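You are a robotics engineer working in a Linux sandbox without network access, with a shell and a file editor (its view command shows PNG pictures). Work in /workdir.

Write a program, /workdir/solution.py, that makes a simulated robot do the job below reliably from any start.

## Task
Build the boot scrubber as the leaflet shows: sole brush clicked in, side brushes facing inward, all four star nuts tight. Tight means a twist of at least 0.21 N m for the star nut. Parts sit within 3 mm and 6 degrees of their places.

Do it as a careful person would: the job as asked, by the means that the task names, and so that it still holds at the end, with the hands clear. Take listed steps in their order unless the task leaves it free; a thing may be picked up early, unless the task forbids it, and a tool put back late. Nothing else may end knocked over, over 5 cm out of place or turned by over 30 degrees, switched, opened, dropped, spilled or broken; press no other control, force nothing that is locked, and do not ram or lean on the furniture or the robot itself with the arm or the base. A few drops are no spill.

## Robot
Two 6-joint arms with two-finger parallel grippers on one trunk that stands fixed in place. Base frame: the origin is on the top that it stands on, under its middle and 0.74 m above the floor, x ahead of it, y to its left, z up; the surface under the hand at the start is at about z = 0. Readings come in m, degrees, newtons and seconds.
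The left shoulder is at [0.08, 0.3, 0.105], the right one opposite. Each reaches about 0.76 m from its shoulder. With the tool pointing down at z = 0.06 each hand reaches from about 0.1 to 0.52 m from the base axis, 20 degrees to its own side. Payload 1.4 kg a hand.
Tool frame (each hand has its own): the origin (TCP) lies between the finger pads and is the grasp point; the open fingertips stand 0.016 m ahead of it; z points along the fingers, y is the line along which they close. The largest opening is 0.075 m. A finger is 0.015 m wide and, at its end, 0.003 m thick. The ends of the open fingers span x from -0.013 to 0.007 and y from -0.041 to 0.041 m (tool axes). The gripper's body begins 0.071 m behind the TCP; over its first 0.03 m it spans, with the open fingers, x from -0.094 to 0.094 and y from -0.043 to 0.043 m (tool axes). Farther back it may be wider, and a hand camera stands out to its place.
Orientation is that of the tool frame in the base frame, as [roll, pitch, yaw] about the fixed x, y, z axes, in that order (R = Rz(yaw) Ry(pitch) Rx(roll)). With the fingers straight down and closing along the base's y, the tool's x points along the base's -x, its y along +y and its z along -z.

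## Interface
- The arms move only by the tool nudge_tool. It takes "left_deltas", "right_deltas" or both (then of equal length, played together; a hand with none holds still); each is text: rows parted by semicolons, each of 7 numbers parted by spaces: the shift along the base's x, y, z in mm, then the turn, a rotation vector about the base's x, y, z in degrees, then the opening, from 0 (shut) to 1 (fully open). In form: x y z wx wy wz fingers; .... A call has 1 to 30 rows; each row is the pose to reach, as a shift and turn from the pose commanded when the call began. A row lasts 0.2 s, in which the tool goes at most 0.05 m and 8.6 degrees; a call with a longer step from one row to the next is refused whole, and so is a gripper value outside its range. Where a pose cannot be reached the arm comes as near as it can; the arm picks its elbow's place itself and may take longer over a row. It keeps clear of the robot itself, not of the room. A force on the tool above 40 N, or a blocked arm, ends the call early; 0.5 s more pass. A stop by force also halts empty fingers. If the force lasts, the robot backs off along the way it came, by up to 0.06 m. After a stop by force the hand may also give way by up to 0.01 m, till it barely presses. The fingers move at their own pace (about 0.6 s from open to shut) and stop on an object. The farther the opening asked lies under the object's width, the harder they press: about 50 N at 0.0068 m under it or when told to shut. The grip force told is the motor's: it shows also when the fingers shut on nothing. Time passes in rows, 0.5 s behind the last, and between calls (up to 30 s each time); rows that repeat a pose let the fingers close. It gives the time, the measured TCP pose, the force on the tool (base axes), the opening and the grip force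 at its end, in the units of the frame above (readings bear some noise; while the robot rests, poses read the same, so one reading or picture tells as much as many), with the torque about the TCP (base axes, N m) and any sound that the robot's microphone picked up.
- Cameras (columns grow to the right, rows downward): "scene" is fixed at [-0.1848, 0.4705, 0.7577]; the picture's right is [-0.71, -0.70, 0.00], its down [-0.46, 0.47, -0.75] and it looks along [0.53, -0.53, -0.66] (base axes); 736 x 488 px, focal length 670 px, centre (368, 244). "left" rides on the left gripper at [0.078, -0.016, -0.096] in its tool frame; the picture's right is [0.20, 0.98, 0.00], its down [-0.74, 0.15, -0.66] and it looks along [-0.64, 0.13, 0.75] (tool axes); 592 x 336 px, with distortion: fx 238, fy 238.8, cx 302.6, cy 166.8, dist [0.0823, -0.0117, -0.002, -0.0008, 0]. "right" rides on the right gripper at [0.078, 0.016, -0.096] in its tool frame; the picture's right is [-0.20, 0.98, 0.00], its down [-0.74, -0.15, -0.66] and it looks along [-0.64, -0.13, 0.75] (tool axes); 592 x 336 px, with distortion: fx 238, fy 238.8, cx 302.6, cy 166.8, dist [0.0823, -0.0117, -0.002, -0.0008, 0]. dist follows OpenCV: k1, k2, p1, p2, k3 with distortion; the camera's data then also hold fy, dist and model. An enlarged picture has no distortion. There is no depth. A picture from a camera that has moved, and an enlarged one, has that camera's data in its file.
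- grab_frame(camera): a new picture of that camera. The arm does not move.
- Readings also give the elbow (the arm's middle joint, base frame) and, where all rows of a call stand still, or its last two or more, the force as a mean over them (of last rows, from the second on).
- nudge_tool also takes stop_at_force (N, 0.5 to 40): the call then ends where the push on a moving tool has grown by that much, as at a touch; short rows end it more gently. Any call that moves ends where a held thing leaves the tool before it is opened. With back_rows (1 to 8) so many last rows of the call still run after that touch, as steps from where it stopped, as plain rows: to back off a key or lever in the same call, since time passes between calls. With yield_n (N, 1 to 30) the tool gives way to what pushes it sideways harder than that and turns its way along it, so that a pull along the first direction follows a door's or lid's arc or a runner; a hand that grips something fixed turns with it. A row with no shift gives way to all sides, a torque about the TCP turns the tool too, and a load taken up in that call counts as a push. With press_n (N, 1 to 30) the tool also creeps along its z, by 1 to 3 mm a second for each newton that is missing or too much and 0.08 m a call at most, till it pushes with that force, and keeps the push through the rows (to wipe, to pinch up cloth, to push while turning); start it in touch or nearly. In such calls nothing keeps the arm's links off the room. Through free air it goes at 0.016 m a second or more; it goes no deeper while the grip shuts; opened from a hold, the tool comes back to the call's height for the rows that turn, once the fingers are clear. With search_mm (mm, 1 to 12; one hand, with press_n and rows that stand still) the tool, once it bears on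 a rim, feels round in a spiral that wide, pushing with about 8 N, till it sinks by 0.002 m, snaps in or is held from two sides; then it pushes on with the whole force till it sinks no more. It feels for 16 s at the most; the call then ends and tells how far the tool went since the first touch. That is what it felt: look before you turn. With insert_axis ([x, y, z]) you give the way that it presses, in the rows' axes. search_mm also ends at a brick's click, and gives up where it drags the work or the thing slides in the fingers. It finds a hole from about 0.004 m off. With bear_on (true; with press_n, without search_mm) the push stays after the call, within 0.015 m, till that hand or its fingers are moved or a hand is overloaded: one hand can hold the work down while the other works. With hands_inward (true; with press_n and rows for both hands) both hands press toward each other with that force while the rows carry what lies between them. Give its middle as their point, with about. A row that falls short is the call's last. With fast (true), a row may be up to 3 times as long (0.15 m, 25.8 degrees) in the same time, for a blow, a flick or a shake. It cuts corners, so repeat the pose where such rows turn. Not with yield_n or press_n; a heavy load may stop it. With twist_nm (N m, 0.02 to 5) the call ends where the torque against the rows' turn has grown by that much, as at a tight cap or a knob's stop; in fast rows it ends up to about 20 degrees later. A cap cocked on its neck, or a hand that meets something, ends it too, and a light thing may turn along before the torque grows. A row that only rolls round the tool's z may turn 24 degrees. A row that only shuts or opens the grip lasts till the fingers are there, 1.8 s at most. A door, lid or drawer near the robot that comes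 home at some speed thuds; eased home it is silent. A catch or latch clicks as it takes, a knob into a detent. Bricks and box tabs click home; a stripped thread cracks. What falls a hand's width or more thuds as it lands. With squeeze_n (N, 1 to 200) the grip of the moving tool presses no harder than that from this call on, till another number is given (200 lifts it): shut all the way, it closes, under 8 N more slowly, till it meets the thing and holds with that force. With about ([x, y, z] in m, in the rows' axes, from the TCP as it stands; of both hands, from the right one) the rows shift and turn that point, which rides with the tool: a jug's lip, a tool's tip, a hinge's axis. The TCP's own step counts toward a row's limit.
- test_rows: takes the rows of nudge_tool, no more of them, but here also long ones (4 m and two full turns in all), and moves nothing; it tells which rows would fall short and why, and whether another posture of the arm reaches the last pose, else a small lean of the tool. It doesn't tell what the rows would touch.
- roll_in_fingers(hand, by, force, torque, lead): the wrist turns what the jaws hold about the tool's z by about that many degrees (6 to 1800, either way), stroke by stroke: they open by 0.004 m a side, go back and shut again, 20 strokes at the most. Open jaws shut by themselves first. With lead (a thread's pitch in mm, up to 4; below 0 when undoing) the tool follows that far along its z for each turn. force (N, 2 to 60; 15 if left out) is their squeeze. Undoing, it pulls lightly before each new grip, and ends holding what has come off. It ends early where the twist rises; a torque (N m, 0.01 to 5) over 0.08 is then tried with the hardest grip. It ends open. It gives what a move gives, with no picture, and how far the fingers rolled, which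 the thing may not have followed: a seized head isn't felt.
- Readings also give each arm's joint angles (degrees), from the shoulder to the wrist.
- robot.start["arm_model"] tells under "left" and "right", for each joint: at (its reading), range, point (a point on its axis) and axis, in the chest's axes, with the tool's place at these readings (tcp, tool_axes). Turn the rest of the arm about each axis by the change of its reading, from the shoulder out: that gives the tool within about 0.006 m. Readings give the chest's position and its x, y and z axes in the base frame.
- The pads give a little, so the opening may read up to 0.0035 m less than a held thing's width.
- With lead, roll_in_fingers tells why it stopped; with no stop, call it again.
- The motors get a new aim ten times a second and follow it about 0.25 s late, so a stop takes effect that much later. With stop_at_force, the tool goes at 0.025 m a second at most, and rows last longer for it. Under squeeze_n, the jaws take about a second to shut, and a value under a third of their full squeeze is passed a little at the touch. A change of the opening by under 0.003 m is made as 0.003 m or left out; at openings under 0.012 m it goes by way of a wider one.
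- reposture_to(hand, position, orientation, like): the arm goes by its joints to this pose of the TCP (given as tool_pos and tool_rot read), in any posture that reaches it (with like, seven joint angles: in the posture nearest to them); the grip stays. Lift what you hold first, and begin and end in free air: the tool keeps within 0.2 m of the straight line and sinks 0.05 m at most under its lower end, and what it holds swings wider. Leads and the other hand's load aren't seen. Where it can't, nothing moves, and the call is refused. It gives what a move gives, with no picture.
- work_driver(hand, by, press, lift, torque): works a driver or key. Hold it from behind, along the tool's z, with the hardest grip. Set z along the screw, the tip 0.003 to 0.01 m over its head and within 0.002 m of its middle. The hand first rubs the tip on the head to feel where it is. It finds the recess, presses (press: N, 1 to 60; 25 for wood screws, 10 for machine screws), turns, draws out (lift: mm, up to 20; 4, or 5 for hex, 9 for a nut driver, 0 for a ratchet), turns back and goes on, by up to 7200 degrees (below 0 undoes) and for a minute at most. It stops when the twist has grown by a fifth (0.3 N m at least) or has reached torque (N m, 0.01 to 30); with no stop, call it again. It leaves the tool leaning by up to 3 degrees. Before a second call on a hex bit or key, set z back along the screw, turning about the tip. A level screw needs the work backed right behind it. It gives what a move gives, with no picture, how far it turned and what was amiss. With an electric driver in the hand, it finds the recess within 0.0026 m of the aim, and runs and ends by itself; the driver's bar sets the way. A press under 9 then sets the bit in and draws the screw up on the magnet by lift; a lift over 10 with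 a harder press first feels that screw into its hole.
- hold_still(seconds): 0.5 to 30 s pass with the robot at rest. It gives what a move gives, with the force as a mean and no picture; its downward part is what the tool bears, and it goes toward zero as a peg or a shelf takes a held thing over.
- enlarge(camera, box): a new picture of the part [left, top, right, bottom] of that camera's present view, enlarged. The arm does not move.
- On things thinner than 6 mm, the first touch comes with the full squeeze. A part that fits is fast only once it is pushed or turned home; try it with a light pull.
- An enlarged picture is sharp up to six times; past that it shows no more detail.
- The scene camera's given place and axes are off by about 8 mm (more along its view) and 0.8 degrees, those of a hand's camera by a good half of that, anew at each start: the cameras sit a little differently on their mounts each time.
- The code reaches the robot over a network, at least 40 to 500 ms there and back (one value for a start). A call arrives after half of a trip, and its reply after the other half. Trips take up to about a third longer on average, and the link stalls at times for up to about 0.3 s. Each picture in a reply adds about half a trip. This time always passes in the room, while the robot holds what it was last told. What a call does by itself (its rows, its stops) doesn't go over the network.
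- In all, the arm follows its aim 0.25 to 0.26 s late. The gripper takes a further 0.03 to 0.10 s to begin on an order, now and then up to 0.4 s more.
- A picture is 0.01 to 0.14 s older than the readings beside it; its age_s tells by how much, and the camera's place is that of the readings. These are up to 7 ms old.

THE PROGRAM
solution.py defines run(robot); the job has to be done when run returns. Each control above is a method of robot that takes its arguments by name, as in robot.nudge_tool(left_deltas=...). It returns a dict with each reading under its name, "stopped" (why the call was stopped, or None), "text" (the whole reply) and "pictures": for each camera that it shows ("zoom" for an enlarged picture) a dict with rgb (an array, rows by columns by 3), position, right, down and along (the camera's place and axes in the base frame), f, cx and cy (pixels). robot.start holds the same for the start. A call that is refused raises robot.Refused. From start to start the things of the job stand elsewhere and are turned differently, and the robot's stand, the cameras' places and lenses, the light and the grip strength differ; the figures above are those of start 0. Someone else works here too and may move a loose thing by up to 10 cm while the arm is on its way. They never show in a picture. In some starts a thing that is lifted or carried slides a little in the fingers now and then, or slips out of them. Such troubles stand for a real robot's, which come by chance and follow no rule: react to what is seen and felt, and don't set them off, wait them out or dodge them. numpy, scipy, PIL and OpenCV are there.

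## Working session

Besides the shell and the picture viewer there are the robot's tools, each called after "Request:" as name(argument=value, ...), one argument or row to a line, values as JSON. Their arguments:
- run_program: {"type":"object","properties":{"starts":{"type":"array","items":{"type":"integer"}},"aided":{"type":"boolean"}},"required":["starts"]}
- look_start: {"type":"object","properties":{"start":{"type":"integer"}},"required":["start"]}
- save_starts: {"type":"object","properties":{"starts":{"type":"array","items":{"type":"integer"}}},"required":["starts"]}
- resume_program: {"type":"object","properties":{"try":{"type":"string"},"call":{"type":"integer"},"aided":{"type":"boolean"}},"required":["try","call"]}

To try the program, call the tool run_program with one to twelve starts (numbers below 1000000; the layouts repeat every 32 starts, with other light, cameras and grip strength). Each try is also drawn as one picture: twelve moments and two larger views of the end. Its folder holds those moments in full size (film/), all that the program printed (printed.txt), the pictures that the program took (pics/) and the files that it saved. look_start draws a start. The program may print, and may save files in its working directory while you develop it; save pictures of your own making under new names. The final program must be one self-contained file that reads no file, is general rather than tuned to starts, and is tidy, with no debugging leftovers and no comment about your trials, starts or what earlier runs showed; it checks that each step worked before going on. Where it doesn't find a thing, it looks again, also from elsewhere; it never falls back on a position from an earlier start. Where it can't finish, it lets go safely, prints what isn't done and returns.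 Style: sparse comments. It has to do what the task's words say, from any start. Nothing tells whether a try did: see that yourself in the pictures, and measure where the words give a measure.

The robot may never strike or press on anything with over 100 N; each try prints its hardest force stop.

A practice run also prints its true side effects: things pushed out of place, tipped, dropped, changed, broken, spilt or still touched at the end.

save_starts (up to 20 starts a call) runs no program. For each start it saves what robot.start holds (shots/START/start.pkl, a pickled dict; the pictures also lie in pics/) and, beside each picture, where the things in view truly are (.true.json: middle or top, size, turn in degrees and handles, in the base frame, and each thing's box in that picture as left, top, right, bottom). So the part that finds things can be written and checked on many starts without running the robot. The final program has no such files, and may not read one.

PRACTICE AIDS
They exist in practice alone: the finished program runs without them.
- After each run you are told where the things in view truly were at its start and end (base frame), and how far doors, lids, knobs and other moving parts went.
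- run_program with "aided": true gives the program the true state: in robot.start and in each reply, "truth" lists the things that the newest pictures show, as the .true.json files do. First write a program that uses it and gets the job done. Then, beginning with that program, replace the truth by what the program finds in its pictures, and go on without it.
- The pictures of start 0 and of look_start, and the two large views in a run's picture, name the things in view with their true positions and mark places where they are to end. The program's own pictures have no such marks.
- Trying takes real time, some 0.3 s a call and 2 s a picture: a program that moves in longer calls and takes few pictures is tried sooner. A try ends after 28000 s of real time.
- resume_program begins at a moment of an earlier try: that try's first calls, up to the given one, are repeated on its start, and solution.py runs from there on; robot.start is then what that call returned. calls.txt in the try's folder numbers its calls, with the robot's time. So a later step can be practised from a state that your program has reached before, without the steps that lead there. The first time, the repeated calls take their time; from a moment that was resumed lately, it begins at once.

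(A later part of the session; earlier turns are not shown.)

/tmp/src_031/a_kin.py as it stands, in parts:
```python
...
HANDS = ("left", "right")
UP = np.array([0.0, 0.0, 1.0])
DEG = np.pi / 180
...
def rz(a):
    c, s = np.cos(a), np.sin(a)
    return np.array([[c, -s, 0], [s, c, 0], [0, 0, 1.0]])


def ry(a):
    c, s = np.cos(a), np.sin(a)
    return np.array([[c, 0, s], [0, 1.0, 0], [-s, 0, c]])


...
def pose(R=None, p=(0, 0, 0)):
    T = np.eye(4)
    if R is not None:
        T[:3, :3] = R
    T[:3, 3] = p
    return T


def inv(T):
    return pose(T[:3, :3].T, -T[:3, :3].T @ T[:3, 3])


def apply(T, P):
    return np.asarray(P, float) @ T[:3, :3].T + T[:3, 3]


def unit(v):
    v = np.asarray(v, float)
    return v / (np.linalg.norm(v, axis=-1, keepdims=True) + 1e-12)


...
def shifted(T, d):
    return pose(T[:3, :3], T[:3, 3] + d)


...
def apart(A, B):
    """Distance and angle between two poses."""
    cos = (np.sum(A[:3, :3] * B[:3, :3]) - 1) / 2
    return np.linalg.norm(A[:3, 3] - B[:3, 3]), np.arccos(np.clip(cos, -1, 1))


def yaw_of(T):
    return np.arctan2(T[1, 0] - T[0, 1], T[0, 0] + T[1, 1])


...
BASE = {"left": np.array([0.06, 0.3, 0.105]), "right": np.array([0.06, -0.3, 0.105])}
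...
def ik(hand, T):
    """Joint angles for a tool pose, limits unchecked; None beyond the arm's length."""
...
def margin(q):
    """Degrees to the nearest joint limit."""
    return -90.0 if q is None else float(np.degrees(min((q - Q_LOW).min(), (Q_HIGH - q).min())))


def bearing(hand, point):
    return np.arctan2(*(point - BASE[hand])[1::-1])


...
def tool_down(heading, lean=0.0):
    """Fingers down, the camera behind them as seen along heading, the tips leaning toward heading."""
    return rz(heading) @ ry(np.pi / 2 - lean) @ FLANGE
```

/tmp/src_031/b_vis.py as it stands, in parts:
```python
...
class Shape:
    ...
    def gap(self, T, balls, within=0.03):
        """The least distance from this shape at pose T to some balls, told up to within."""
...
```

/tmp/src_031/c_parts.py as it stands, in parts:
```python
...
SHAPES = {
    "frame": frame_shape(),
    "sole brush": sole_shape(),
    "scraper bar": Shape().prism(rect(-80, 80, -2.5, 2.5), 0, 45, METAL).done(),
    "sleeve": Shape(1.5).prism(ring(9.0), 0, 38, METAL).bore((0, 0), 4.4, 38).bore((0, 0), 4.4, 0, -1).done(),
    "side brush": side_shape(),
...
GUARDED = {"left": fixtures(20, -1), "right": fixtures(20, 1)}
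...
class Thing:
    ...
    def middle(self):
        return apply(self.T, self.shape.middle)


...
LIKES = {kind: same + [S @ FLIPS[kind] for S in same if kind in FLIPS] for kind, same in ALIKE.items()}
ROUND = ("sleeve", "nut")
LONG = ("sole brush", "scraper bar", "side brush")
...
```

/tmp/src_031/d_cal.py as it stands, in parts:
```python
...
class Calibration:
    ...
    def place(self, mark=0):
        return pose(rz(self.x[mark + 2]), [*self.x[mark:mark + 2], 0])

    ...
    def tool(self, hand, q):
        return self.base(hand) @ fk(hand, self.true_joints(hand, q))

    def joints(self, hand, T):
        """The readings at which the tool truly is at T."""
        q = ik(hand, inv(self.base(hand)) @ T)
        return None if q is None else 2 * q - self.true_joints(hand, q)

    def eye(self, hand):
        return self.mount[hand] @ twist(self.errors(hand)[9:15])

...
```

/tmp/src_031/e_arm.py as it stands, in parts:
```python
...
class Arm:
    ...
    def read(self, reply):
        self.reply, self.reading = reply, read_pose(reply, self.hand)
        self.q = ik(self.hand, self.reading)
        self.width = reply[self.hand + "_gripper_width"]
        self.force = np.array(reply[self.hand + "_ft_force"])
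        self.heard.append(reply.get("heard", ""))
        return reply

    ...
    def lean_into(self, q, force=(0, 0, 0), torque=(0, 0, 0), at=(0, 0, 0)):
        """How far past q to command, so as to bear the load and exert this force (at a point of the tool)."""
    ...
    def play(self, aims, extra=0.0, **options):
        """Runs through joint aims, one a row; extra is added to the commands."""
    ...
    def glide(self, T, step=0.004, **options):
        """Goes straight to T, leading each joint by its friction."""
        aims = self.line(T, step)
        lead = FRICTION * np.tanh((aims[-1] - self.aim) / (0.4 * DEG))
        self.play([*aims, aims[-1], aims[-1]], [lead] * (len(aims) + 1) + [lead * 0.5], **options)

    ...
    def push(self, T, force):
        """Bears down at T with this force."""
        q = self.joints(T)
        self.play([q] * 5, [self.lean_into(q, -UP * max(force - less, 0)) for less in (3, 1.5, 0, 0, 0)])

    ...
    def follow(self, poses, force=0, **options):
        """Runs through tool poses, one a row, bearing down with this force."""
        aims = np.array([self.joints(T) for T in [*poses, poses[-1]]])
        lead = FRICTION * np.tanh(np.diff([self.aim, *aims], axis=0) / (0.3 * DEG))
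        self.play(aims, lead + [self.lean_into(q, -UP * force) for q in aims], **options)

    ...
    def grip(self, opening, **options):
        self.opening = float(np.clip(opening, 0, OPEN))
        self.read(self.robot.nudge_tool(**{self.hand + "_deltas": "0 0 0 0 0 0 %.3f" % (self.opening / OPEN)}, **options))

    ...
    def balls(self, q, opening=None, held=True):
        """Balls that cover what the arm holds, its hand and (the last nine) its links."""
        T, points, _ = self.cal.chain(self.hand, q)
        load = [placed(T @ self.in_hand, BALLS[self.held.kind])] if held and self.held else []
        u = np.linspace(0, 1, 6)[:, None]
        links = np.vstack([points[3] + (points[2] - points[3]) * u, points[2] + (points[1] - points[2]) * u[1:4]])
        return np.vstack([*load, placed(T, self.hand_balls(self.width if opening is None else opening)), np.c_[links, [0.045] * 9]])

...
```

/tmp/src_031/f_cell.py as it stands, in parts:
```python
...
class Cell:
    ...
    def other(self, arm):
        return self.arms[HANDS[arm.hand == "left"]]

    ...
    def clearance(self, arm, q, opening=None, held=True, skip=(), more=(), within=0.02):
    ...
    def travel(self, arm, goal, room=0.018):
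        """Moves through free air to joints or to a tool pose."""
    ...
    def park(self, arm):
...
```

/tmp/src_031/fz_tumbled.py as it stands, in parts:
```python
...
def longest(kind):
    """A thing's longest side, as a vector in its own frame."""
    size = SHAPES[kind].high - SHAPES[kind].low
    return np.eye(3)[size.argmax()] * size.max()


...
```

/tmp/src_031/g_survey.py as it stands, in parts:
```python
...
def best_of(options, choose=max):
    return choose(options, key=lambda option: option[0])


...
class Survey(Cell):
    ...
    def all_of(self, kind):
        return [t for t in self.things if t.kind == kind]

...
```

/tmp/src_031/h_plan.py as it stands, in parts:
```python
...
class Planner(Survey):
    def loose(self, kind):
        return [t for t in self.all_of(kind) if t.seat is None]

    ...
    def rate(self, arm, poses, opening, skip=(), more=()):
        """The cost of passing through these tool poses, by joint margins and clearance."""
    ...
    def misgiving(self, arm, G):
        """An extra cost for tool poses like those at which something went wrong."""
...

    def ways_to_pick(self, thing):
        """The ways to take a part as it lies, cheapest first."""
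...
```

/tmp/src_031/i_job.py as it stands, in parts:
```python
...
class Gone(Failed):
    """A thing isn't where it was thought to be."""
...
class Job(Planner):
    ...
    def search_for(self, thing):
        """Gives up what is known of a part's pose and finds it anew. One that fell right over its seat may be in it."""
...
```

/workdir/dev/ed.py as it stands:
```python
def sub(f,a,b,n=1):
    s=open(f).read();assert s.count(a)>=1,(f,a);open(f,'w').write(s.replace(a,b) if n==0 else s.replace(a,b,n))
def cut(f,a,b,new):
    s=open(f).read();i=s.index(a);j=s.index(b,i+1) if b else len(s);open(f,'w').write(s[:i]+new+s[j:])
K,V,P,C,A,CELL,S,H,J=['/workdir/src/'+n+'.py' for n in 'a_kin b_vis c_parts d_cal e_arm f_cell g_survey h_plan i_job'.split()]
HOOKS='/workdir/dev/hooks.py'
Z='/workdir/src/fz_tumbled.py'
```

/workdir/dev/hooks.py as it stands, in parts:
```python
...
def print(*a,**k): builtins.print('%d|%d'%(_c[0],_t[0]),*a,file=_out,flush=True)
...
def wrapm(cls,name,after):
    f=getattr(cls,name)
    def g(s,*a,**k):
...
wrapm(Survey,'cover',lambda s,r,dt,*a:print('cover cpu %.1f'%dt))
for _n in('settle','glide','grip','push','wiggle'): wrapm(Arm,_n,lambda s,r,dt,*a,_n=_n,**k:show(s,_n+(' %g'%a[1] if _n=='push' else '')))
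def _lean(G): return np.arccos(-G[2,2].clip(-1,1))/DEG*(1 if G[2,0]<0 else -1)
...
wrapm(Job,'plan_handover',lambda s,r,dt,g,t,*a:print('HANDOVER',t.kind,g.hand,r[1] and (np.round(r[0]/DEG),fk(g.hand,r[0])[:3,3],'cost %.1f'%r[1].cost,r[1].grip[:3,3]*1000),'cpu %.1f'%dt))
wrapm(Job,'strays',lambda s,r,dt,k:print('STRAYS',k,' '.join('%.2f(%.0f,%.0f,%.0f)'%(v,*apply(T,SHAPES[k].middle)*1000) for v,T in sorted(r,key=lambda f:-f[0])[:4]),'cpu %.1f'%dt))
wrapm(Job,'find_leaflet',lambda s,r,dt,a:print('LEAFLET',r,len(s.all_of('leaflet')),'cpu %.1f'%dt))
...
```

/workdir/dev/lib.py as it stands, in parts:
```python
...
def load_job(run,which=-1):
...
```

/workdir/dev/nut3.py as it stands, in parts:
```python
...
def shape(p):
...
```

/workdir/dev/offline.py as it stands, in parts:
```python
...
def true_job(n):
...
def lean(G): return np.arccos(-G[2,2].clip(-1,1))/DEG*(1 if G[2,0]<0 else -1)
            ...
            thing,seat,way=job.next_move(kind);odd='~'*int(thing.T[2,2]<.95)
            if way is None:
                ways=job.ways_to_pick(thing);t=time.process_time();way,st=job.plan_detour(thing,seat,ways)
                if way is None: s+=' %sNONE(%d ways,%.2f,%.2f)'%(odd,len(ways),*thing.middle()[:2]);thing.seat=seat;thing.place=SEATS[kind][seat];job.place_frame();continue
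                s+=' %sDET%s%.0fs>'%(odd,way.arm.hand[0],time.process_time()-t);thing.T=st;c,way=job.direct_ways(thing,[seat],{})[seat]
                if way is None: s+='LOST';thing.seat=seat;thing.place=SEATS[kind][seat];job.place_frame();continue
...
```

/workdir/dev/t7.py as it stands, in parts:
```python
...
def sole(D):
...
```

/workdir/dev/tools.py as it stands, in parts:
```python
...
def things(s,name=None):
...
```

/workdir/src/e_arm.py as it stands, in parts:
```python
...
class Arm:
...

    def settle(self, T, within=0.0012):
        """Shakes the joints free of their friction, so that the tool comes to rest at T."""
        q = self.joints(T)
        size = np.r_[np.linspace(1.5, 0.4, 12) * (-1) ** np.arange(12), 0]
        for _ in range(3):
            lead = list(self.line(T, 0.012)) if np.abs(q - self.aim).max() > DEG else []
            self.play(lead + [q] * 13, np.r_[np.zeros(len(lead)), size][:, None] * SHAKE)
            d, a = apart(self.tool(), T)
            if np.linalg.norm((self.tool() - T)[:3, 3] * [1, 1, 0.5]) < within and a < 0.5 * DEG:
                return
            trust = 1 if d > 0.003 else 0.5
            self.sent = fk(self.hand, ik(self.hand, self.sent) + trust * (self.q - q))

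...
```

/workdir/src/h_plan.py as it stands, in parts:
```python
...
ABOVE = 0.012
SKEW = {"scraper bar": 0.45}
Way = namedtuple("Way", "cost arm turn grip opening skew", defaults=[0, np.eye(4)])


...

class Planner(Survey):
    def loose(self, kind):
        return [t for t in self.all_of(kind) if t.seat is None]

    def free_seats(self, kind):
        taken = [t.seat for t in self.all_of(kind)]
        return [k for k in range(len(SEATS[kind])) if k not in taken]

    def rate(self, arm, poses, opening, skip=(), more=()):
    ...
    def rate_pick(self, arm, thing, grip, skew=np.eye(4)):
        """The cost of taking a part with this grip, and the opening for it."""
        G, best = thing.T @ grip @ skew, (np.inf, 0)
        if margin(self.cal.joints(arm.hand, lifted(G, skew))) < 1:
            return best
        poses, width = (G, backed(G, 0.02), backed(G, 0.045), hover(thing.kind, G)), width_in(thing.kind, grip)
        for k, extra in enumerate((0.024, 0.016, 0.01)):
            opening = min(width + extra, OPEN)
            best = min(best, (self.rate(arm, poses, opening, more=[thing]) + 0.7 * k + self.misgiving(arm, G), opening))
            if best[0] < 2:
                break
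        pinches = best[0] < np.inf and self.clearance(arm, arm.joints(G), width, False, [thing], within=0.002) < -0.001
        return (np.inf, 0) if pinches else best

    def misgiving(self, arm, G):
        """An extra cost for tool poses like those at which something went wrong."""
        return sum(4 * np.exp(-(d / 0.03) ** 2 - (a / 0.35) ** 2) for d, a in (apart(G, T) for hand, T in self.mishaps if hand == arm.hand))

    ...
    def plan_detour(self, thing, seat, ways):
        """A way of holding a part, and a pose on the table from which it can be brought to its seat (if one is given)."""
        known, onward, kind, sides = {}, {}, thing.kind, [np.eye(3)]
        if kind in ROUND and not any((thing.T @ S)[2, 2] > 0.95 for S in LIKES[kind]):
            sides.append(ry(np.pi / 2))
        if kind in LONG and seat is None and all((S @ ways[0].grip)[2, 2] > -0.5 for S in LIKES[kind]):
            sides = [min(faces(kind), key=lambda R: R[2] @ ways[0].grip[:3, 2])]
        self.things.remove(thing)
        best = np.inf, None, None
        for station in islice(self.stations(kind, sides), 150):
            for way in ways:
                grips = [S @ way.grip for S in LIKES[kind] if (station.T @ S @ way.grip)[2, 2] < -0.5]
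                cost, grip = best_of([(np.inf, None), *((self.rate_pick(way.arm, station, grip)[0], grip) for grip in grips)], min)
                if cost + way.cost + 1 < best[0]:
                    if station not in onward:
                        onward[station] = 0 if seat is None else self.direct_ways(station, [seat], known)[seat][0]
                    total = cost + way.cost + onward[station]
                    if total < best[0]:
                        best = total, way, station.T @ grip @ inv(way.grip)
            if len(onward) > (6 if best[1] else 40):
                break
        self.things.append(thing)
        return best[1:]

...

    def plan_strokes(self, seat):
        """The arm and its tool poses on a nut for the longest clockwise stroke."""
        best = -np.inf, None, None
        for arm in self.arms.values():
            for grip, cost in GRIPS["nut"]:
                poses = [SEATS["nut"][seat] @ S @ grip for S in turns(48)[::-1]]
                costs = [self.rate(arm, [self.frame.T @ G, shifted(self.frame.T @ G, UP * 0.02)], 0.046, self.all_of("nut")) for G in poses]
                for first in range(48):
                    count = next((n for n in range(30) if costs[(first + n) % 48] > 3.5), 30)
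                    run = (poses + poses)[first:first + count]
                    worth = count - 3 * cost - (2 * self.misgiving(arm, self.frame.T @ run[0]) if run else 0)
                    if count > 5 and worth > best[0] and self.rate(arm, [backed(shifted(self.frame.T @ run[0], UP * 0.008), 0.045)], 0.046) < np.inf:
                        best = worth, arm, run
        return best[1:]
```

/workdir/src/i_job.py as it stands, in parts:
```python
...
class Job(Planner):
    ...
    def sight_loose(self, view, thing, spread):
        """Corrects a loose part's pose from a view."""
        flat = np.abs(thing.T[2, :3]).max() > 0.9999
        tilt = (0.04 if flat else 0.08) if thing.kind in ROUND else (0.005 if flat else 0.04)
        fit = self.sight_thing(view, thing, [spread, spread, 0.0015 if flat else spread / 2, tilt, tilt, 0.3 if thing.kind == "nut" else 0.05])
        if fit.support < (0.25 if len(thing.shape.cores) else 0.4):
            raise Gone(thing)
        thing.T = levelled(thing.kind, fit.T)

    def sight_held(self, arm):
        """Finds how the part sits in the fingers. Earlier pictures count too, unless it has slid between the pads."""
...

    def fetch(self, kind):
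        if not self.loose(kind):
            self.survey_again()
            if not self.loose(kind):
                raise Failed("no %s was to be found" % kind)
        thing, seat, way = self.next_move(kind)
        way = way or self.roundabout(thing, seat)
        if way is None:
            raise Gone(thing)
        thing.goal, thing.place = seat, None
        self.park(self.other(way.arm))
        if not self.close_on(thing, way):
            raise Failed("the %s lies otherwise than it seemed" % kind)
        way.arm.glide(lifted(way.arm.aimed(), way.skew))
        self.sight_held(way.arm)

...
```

```bash
cd /workdir && sed -n '/^class Shape/,/^def joined/p' src/b_vis.py | head -130; cat src/fz_tumbled.py | sed -n 1,40p
```

```text
class Shape:
    """Edge samples and convex solids of a thing; the builders take mm."""

    def __init__(self, step=3.0):
        self.step = step
        self.rows, self.solids, self.hulls, self.cores = [], [], [], np.zeros((0, 3))

    def edge(self, a, b, n1, n2, smooth, stuff, weight):
        n = max(1, round(np.linalg.norm(b - a) / self.step))
        for u in (np.arange(n) + 0.5) / n if weight else ():
            self.rows.append([*(a + (b - a) * u) / 1000, *unit(b - a), *n1, *n2, smooth, stuff, weight])

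    def solid(self, points, shrink=0.3):
        points = np.array(points, float) / 1000
        planes = ConvexHull(points).equations
        planes = planes[np.unique(planes.round(5), axis=0, return_index=True)[1]]
        self.solids.append((planes, shrink / 1000))
        self.hulls.append(points)
        return self

    def prism(self, poly, z0, z1, stuff, top=1.0, side=1.0, foot=1.0, shrink=0.3):
        nxt = np.roll(poly, -1, 0)
        normals = np.c_[unit((nxt - poly)[:, ::-1] * [1, -1]), np.zeros(len(poly))]
        for i, (a, b, n) in enumerate(zip(poly, nxt, normals)):
            self.edge(np.r_[a, z1], np.r_[b, z1], UP, n, 0, stuff, top)
            self.edge(np.r_[b, z0], np.r_[a, z0], -UP, n, 0, stuff, foot)
            self.edge(np.r_[a, z0], np.r_[a, z1], normals[i - 1], n, len(poly) > 8, stuff, side)
        hull = poly[np.unique((poly @ ring(1, 16).T + 1e-6 * poly @ ring(1, 16)[:, ::-1].T).argmax(0))]
        hull = poly if len(poly) <= 8 else hull
        return self.solid([[*p, z] for p in hull for z in (z0, z1)], shrink)

    def bore(self, centre, r, z, facing=1, weight=1.5):
        poly = ring(r, 20, centre)[::facing]
        for a, b in zip(poly, np.roll(poly, -1, 0)):
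            self.edge(np.r_[a, z], np.r_[b, z], UP * facing, np.zeros(3), 0, HOLE, weight)
        return self

    def core(self, look, xs, ys, zs):
        """Inner points that have this look from any side."""
        self.look, self.cores = look, np.array([[x, y, z] for x in xs for y in ys for z in zs]) / 1000
        return self

    def done(self):
        rows = np.array(self.rows).reshape(-1, 15)
        self.P, self.D, self.n1, self.n2 = (rows[:, i:i + 3] for i in (0, 3, 6, 9))
        self.smooth, self.stuff, self.weight = rows[:, 12] > 0, rows[:, 13].astype(int), rows[:, 14]
        self.corners = np.vstack(self.hulls)
        self.low, self.high = self.corners.min(0), self.corners.max(0)
        self.middle = (self.low + self.high) / 2
        self.boxes = np.array([[h.min(0), h.max(0)] for h in self.hulls])
        return self

    def gap(self, T, balls, within=0.03):
        """The least distance from this shape at pose T to some balls, told up to within."""
        P, r = apply(inv(T), balls[:, :3]), balls[:, 3]
        near = (np.maximum(self.low - P, P - self.high).max(1) - r) < within
        P, r, least = P[near], r[near], within
        for (planes, _), (low, high) in zip(self.solids, self.boxes) if len(P) else ():
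            boxed = np.linalg.norm(np.maximum(np.maximum(low - P, P - high), 0), axis=1)
            near = boxed - r < least
            if near.any():
                d = (P[near] @ planes[:, :3].T + planes[:, 3]).max(1)
                least = min(least, (np.where(d > 0, np.maximum(d, boxed[near]), d) - r[near]).min())
        return least

    def blocks(self, eye, P):
        """Which of the points P this shape hides from eye (both in its own frame)."""
        hit = np.zeros(len(P), bool)
        for planes, shrink in self.solids:
            at = planes[:, :3] @ eye + planes[:, 3] + shrink
            slope = (P - eye) @ planes[:, :3].T
            t = -at / np.where(np.abs(slope) < 1e-12, 1e-12, slope)
            enter = np.where(slope < 0, t, 0).max(1)
            leave = np.where(slope >= 0, t, 1).min(1)
            hit |= np.maximum(enter, 0) < np.minimum(leave, 1)
        return hit

    def seen_from(self, eye):
        """Indices of the visible samples, their tangents with the solid on the left, and which are outlines."""
        a = ((eye - self.P) * self.n1).sum(1) > 0
        b = ((eye - self.P) * self.n2).sum(1) > 0
        i = np.flatnonzero(np.where(self.smooth, a != b, a | b))
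        i = i[~self.blocks(eye, self.P[i])]
        return i, self.D[i] * np.where(a[i], 1, -1)[:, None], (a != b)[i]


def joined(parts):


# ---------------------------------------------------------------- a part that lies any way up

def longest(kind):
    """A thing's longest side, as a vector in its own frame."""
    size = SHAPES[kind].high - SHAPES[kind].low
    return np.eye(3)[size.argmax()] * size.max()


def faces(kind):
    """The rotations that lay a part on one of its long sides."""
    R = Rotation.create_group("O").as_matrix().round()
    return R[R[:, 2] @ longest(kind) == 0]


@lru_cache
def boxed(kind):
    """A coarse stand-in for a part, made of boxes."""
    s = Shape(longest(kind).max() * 1000 / 6)
    for low, high in SHAPES[kind].boxes * ([800, 800, 1000] if kind == "sleeve" else 1000):
        s.prism(rect(low[0], high[0], low[1], high[1]), low[2], high[2], METAL)
    return s.done()


def masked(view, known, near):
    """A copy of a view in which the robot and the edges of known things don't count."""
    view = copy(view)
    view.scale = view.f[0] / np.linalg.norm(near - view.T[:3, 3])
    uv = np.stack(np.meshgrid(*[np.arange(3, n, 6) for n in view.size]), -1)
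    screens = [(t.shape, t.T) for t in known if t.kind in ("leaflet", "wall")]
    free = ~hidden(view, view.on_plane(uv.reshape(-1, 2), near[2]), view.hides + screens)
    free = cv2.erode(cv2.resize(np.float32(free).reshape(uv.shape[:2]), tuple(view.size)), np.ones((9, 9)))
    for thing in known:
        e = edge_profiles(view, thing.shape, thing.T, 1)
        for u in e["uv"].astype(int) if e else ():
            cv2.circle(free, tuple(u), int(0.003 * view.scale + 2), 0, -1)
    view.free = free
    return view
```

```bash
cd /workdir && cat > dev/tow1.py <<'EOF'
exec(open('/workdir/dev/offline.py').read())
job=true_job(4);sole=job.all_of('sole brush')[0];arm=job.arms['left'];rng=np.random.default_rng(0)
TIP=np.array([[x,y,14.5] for x in(-5,6.8) for y in(-2.5,2.5)])/1000
for nobar in (0,1):
    if nobar: job.things.remove(job.all_of('scraper bar')[0])
    for name,lo,hi,z in (('bristles',(-19,-56),(19,56),46),('lip+',(-23,66),(23,77),17.5),('lip-',(-23,-77),(23,-66),17.5)):
        out=[];n=0
        for _ in range(12000):
            c=np.r_[rng.uniform(lo,hi),z]/1000;at=apply(sole.T,c)
            R=tool_down(bearing('left',at)+rng.uniform(-.5,.5),rng.uniform(.8,1.4))@rz(rng.uniform(-2.1,2.1));tip=TIP@R.T
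            G=pose(R,at-tip[tip[:,2].argmin()]);q=job.cal.joints('left',G)
            if margin(q)<1.5: continue
            n+=1;g=job.clearance(arm,q,0,False,[sole])
            if g>0.001: out.append((g,c*1000,lean(G),np.round(q/DEG)))
        out.sort(key=lambda o:-o[0]);print(nobar,name,n,len(out))
        for o in out[:4]: print('   gap %.0f'%(o[0]*1000),o[1].round(),'lean %.0f'%o[2],o[3])
EOF
python3 dev/tow1.py
```

```text
0 bristles 2700 643
   gap 20 [ 5. 38. 46.] lean -64 [-11.  69.  45.   3. -11. 103.]
   gap 20 [16. 40. 46.] lean -56 [ -8.  73.  30.  24. -19. 111.]
   gap 20 [ 8. 50. 46.] lean 66 [-11.  70.  38.   6.  11. -58.]
   gap 20 [10. 41. 46.] lean -60 [-12.  69.  41.  10.  -6. 103.]
0 lip+ 3848 304
   gap 20 [18. 67. 18.] lean -55 [ -9.  74.  33.  22. -23. 112.]
   gap 20 [16. 75. 18.] lean 61 [-10.  72.  37.  10.   1. -66.]
   gap 20 [ 8. 70. 18.] lean 64 [ -9.  74.  37.   5.  -1. -67.]
   gap 19 [23. 77. 18.] lean 55 [-11.  75.  29.  22.   4. -71.]
0 lip- 1551 0
1 bristles 2713 1032
   gap 20 [18.  4. 46.] lean 62 [-10.  68.  44.   6.  -6.  89.]
   gap 20 [-4. 44. 46.] lean 69 [ -9.  71.  43.  -1. -24.  95.]
   gap 20 [13. -7. 46.] lean 74 [ -6.  67.  50. -11.  10. -55.]
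   gap 20 [14. 31. 46.] lean -60 [-13.  69.  43.   8.   1. 102.]
1 lip+ 3839 374
   gap 20 [16. 70. 18.] lean 57 [ -9.  72.  37.  14.   3. -84.]
   gap 20 [20. 66. 18.] lean 62 [ -9.  70.  44.   5.   0. -69.]
   gap 20 [20. 71. 18.] lean 55 [ -9.  73.  35.  18.   1. -86.]
   gap 20 [16. 72. 18.] lean 58 [-10.  71.  39.  12.   4. -79.]
1 lip- 1530 8
   gap 5 [ 22. -75.  18.] lean 68 [  3.  77.  34.   1.  -5. -66.]
   gap 5 [ 17. -68.  18.] lean 70 [  3.  78.  35.  -2.  -7. -63.]
   gap 3 [ 13. -69.  18.] lean 74 [  4.  80.  32.  -7. -11. -63.]
   gap 3 [ 18. -71.  18.] lean 68 [ -0.  77.  32.   3.   5. -51.]
```

```bash
cd /workdir && for r in runs/02[568]_* runs/031_*; do awk -v r=$(basename $r) '/PLAN|DETOUR/{ if (match($0,/cost [0-9.]+/)) {c=substr($0,RSTART+5,RLENGTH-5)+0; if (c>5.5) {p=$0} else p=""} } /STEP deliver/{if(p!=""){print r, p, "=> OK"; p=""}} /TROUBLE/{if(p!=""){print r, p, "=>", $0; p=""}}' $r/out.txt; done | sed -E 's/ +/ /g; s/cpu [0-9.]+//' | cut -c1-190; echo; echo "height error at closing (mm) by kind:"; python3 - <<'EOF'
import re,glob,numpy as np,collections
E=collections.defaultdict(list)
for f in glob.glob('/workdir/runs/028_*/out.txt')+glob.glob('/workdir/runs/031_*/out.txt'):
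    L=open(f).read().split('\n');kind=None
    for i,l in enumerate(L):
        m=re.search(r'PLAN (\w+( \w+)?) \[',l)
        if m: kind=m.group(1);armed=True
        if kind and ' glide ' in l and armed and ' grip ' in L[i+1]:
            e=np.array(re.search(r'err \[([^]]*)\]',L[i+1]).group(1).split(),float);E[kind].append(e);armed=False
for k,v in E.items(): v=np.array(v);print(k,len(v),'z pct',np.percentile(v[:,2],[0,10,50,90,100]).round(1),'xy',np.percentile(np.hypot(v[:,0],v[:,1]),[50,90,100]).round(1))
EOF
```

```text
025_start93 252|483 PLAN scraper bar [494.06 613.92 29.6 ] tilt 0 seat 0 left cost 6.0 lean 20 skew 13 open 29  => OK
026_start103 179|397 PLAN sole brush [154.41 -97.29 43.06] tilt 7 seat 0 right cost 7.1 lean -21 skew 1 open 75  => 188|433 TROUBLE the sole brush isn't where it was
026_start103 283|667 PLAN sole brush [152.46 -97.75 43.26] tilt 3 seat 0 left cost 8.5 lean 19 skew 3 open 75  => 288|690 TROUBLE the sole brush lies otherwise than it seemed
026_start103 292|695 PLAN sole brush [152.99 -98.55 43.57] tilt 4 seat 0 right cost 8.0 lean 22 skew 2 open 75  => OK
026_start103 1183|2732 PLAN nut [ 672.62 -255.05 10.58] tilt 0 seat 2 right cost 10.3 lean 40 skew 10 open 40  => OK
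026_start107 160|377 PLAN sole brush [ 294.04 -114.45 44.76] tilt 4 seat 0 left cost 5.7 lean 37 skew 11 open 75  => OK
026_start112 200|451 DETOUR scraper bar left cost 5.7 lean 10 skew 11 open 29 [378. 174. 0.]  => 217|489 TROUBLE the scraper bar has slipped
028_start133 248|524 PLAN sleeve [52.91 51.76 18.42] tilt 0 seat 3 left cost 6.4 lean 50 skew 0 open 42  => 257|546 TROUBLE left hand out of reach, approached as far as the arm can
028_start133 261|550 PLAN sleeve [53.59 51.86 18.71] tilt 0 seat 3 right cost 7.5 lean 40 skew 3 open 28  => OK
028_start150 149|359 PLAN scraper bar [678.93 327.05 29.85] tilt 0 seat 0 left cost 7.9 lean 30 skew 22 open 29  => OK
031_start167 630|1541 PLAN nut [ 672.28 -252.51 9.17] tilt 0 seat 2 right cost 9.8 lean 45 skew 11 open 40  => 641|1566 TROUBLE the nut isn't where it was
031_start171 287|607 PLAN sleeve [ 520.75 -334.42 17.32] tilt 89 seat 1 right cost 6.6 lean 35 skew 0 open 28  => OK
031_start182 122|332 PLAN scraper bar [676.38 320.9 30.31] tilt 0 seat 0 left cost 7.2 lean 40 skew 19 open 29  => OK

height error at closing (mm) by kind:
sole brush 29 z pct [-1.8 -0.6  0.3  3.5  3.7] xy [1.2 1.6 1.7]
scraper bar 25 z pct [-1.5  0.4  1.   3.5 15.6] xy [0.7 1.2 3. ]
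sleeve 93 z pct [-1.5 -0.3  1.2  3.3  6.9] xy [1.  2.  3.5]
side brush 53 z pct [-0.9 -0.3  0.7  2.7  8. ] xy [0.9 1.5 1.9]
nut 88 z pct [-1.1  0.3  1.9  5.2  8.2] xy [1.  2.  2.4]
```

```bash
cd /workdir && cat > /tmp/e1.py <<'EOF'
exec(open('/workdir/dev/ed.py').read())
sub(A,'''    def settle(self, T, within=0.0012):''','''    def trim(self, T):
        """Leans on the joints till the tool has come as low as T."""
        for _ in range(3):
            if self.tool()[2, 3] - T[2, 3] > 0.0015:
                self.play([self.aim] * 3, ik(self.hand, self.sent) - self.lean_into(self.aim) - self.q)

    def settle(self, T, within=0.0012):''')
sub(J,'''            raise Gone(thing)
        arm.grip(0)
        if not max(''','''            raise Gone(thing)
        arm.trim(G)
        arm.grip(0)
        if not max(''')
sub(H,'''        pinches = best[0] < np.inf and self.clearance(arm, arm.joints(G), width, False, [thing], within=0.002) < -0.001
        return (np.inf, 0) if pinches else best
''','''        if best[0] == np.inf or self.clearance(arm, arm.joints(G), width, False, [thing], within=0.002) < -0.001:
            return np.inf, 0
        return best[0] + 3 - 100 * GUARDED[arm.hand].gap(np.eye(4), arm.balls(arm.joints(G), best[1], False)[:-3], 0.03), best[1]
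''')
sub(H,'''        return sum(4 * np.exp(-(d / 0.03) ** 2 - (a / 0.35) ** 2) for d, a in (apart(G, T) for hand, T in self.mishaps if hand == arm.hand))''',
'''        gaps = (apart(G, T) for hand, T in self.mishaps if hand == arm.hand)
        return sum(np.exp(-(d / 0.03) ** 2) * (1 + 3 * np.exp(-(a / 0.35) ** 2)) for d, a in gaps)''')
sub(H,'''        if kind in ROUND and not any((thing.T @ S)[2, 2] > 0.95 for S in LIKES[kind]):
            sides.append(ry(np.pi / 2))
''','''        if kind in ROUND and not any((thing.T @ S)[2, 2] > 0.95 for S in LIKES[kind]):
            sides += [ry(np.pi / 2)] + [ry(np.pi)] * (seat is None)
''')
sub(H,'''    def plan_strokes(self, seat):''','''    def hardship(self, kind, T):
        """How far a part at pose T is from lying handy: not too far from an arm nor too near, pointing at it, with room round it."""
        outs = [(apply(T, SHAPES[kind].middle) - BASE[h])[:2] for h in HANDS]
        across = np.cross(UP, T[:3, :3] @ unit(longest(kind)))[:2] * (kind in LONG)
        reach = min(np.linalg.norm(out) + 0.12 * abs(unit(out) @ across) for out in outs)
        return max(reach - 0.45, 0) + max(0.16 - outs[0][0], 0) + 1.5 * (0.03 - self.room(kind, T))

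    def plan_tow(self, thing):
        """An arm, its pose with the shut fingertips on a part, and the shift that drags the part to a handier place."""
        kind, draw, corners = thing.kind, self.rng.uniform, apply(thing.T, thing.shape.corners)
        base = corners[corners[:, 2] < corners[:, 2].min() + 0.004]
        self.things.remove(thing)
        best, room = (self.hardship(kind, thing.T) - 0.005, None, None, None), self.room(kind, thing.T)
        for k in range(20000):
            arm, at = self.arms[HANDS[k % 2]], on_top(thing, draw)
            shift = rz(draw(-np.pi, np.pi))[:, 0] * draw(0.03, 0.08)
            R = tool_down(bearing(arm.hand, at) + draw(-0.8, 0.8), draw(0, 1.3)) @ rz(draw(-2, 2))
            G = pose(R, at - min(TIPS @ R.T, key=lambda tip: tip[2]))
            tips_over = ((base - at) @ unit(shift)).max() < 0.6 * (at[2] - base[0, 2])
            if tips_over or margin(self.cal.joints(arm.hand, G)) < 2 or thing.shape.gap(thing.T, np.r_[at, 0.002][None]) > 0:
                continue
            cost = self.hardship(kind, towed(thing, at, shift))
            if cost > best[0] or min(self.room(kind, towed(thing, at, shift * u)) - min(room + 0.01 * u, 0.006) for u in (0.3, 0.6, 1)) < -0.003:
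                continue
            path = [shifted(G, shift * u) for u in (0, 0.3, 0.6, 1)] + [shifted(G, shift + UP * 0.02)]
            cost += 0.004 * (self.rate(arm, path, 0) + self.rate(arm, [shifted(G, UP * z) for z in (0.003, 0.025)], 0, more=[thing]))
            best = best_of([best, (cost + 0.004 * self.misgiving(arm, G), arm, G, shift)], min)
        self.things.append(thing)
        return best[1:]

    def plan_strokes(self, seat):''')
sub(H,'''class Planner(Survey):''','''def on_top(thing, draw):
    """A random point on the upper side of one of a part's boxes."""
    low, high = thing.shape.boxes[int(draw(0, len(thing.shape.boxes)))]
    point, k = low + (high - low) * draw(0, 1, 3), np.abs(thing.T[2, :3]).argmax()
    point = np.clip(point, low + 0.005, high - 0.005)
    point[k] = high[k] if thing.T[2, k] > 0 else low[k]
    return apply(thing.T, point)


def towed(thing, at, shift):
    """About where a part gets to when it is dragged by one point."""
    lever = (at - thing.middle()) * [1, 1, 0]
    R = rz(0.5 * np.cross(lever, shift)[2] / (0.05 ** 2 + lever @ lever))
    return pose(R, at + shift - R @ at) @ thing.T


class Planner(Survey):''')
sub(H,'''SKEW = {"scraper bar": 0.45}
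''','''SKEW = {"scraper bar": 0.45}
TIPS = np.array([[x, y, 14.5] for x in (-5, 7) for y in (-2.5, 2.5)]) / 1000
''')
sub(J,'''        if way is None:
            raise Gone(thing)
        thing.goal, thing.place = seat, None
''','''        thing.goal, thing.place = seat, None
        if (way is None or way.cost > 12) and self.tow(thing):
            return self.search_for(thing)
        if way is None:
            raise Gone(thing)
''')
sub(J,'''    def fetch(self, kind):''','''    def tow(self, thing):
        """Drags a part that is hard to grip where it lies."""
        arm, G, shift = self.plan_tow(thing)
        if arm is None:
            return False
        self.park(self.other(arm))
        self.acting = arm, G
        self.travel(arm, shifted(G, UP * 0.025))
        arm.grip(0)
        arm.settle(shifted(G, UP * 0.015), 0.003)
        arm.glide(G)
        arm.push(G, 5)
        arm.follow([shifted(G, shift * u) for u in np.linspace(0, 1, 20)], 5)
        arm.push(shifted(G, shift), 0)
        arm.glide(shifted(G, shift + UP * 0.02))
        thing.T = towed(thing, G[:3, 3], shift)
        return True

    def fetch(self, kind):''')
sub(HOOKS,'''wrapm(Job,'strays',''','''wrapm(Job,'plan_tow',lambda s,r,dt,t:print('TOW',t.kind,r[0] and (r[0].hand,'lean %.0f'%_lean(r[1]),np.round(s.cal.joints(r[0].hand,r[1])/DEG),apply(inv(t.T)@r[1],[0,0,.0145])*1000,r[2]*1000,'yaw %.0f -> %.0f'%(yaw_of(t.T)/DEG,yaw_of(towed(t,r[1][:3,3],r[2]))/DEG),apply(towed(t,r[1][:3,3],r[2]),t.shape.middle)*1000),'cpu %.1f'%dt))
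wrapm(Job,'strays',''')
sub(HOOKS,"('settle','glide','grip','push','wiggle')","('settle','glide','grip','push','wiggle','trim')")
EOF
python3 /tmp/e1.py && cat > dev/tow2.py <<'EOF'
exec(open('/workdir/dev/offline.py').read())
def steps(job,thing,n=5):
    for k in range(n):
        t=time.process_time();ways=job.ways_to_pick(thing);t1=time.process_time()
        print('  at',thing.middle()*1000,'yaw %.0f'%(yaw_of(thing.T)/DEG),'ways',len(ways),ways and '%.1f'%ways[0].cost,'cpu %.1f'%(t1-t))
        if ways and ways[0].cost<9: break
        arm,G,shift=job.plan_tow(thing)
        if arm is None: print('  no tow');break
        print('    tow',arm.hand,'lean %.0f'%lean(G),np.round(job.cal.joints(arm.hand,G)/DEG),apply(inv(thing.T)@G,[0,0,.0145])*1000,shift*1000,'cpu %.1f'%(time.process_time()-t1));thing.T=towed(thing,G[:3,3],shift)
job=true_job(4);steps(job,job.all_of('sole brush')[0])
job=load_job('031_start190',345);steps(job,job.all_of('scraper bar')[0])
job=load_job('031_start167',682);steps(job,job.loose('nut')[0])
EOF
python3 dev/tow2.py
```

```text
  at [812. 203.  23.] yaw 164 ways 0 [] cpu 0.8
    tow left lean 65 [-12.  70.  35.  11.  15. -47.] [16.15 44.36 52.32] [-28.97  31.17   0.  ] cpu 2.3
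  at [790.37 224.75  23.  ] yaw 152 ways 0 [] cpu 0.8
    tow left lean 68 [ -5.  72.  35.   6. -14. -35.] [-20.17  49.95  52.47] [-73.62   4.85   0.  ] cpu 2.9
  at [732.51 220.23  23.  ] yaw 132 ways 0 [] cpu 0.9
    tow left lean 50 [ -6.  59.  47.  24.   2. -55.] [-16.7   17.96  50.73] [-46.16 -58.7    0.  ] cpu 4.6
  at [687.45 160.87  23.  ] yaw 129 ways 0 [] cpu 1.0
    tow left lean 56 [-14.  48.  69.   7.   3. -15.] [-19.16  16.11  52.15] [-71.48 -12.13   0.  ] cpu 5.7
  at [620.87 145.28  23.  ] yaw 116 ways 16 2.1 cpu 0.5
  at [490.9  182.    10.41] yaw 58 ways 0 [] cpu 1.1
  no tow
  at [ 687.94 -244.47    8.77] yaw 4 ways 0 [] cpu 1.3
    tow right lean 59 [-0. 46. 84. -8.  6. 53.] [ 9.95 -2.23 22.73] [-73.69 -23.95   0.  ] cpu 4.2
  at [ 614.31 -268.5     8.77] yaw 3 ways 4 1.7 cpu 0.1
```

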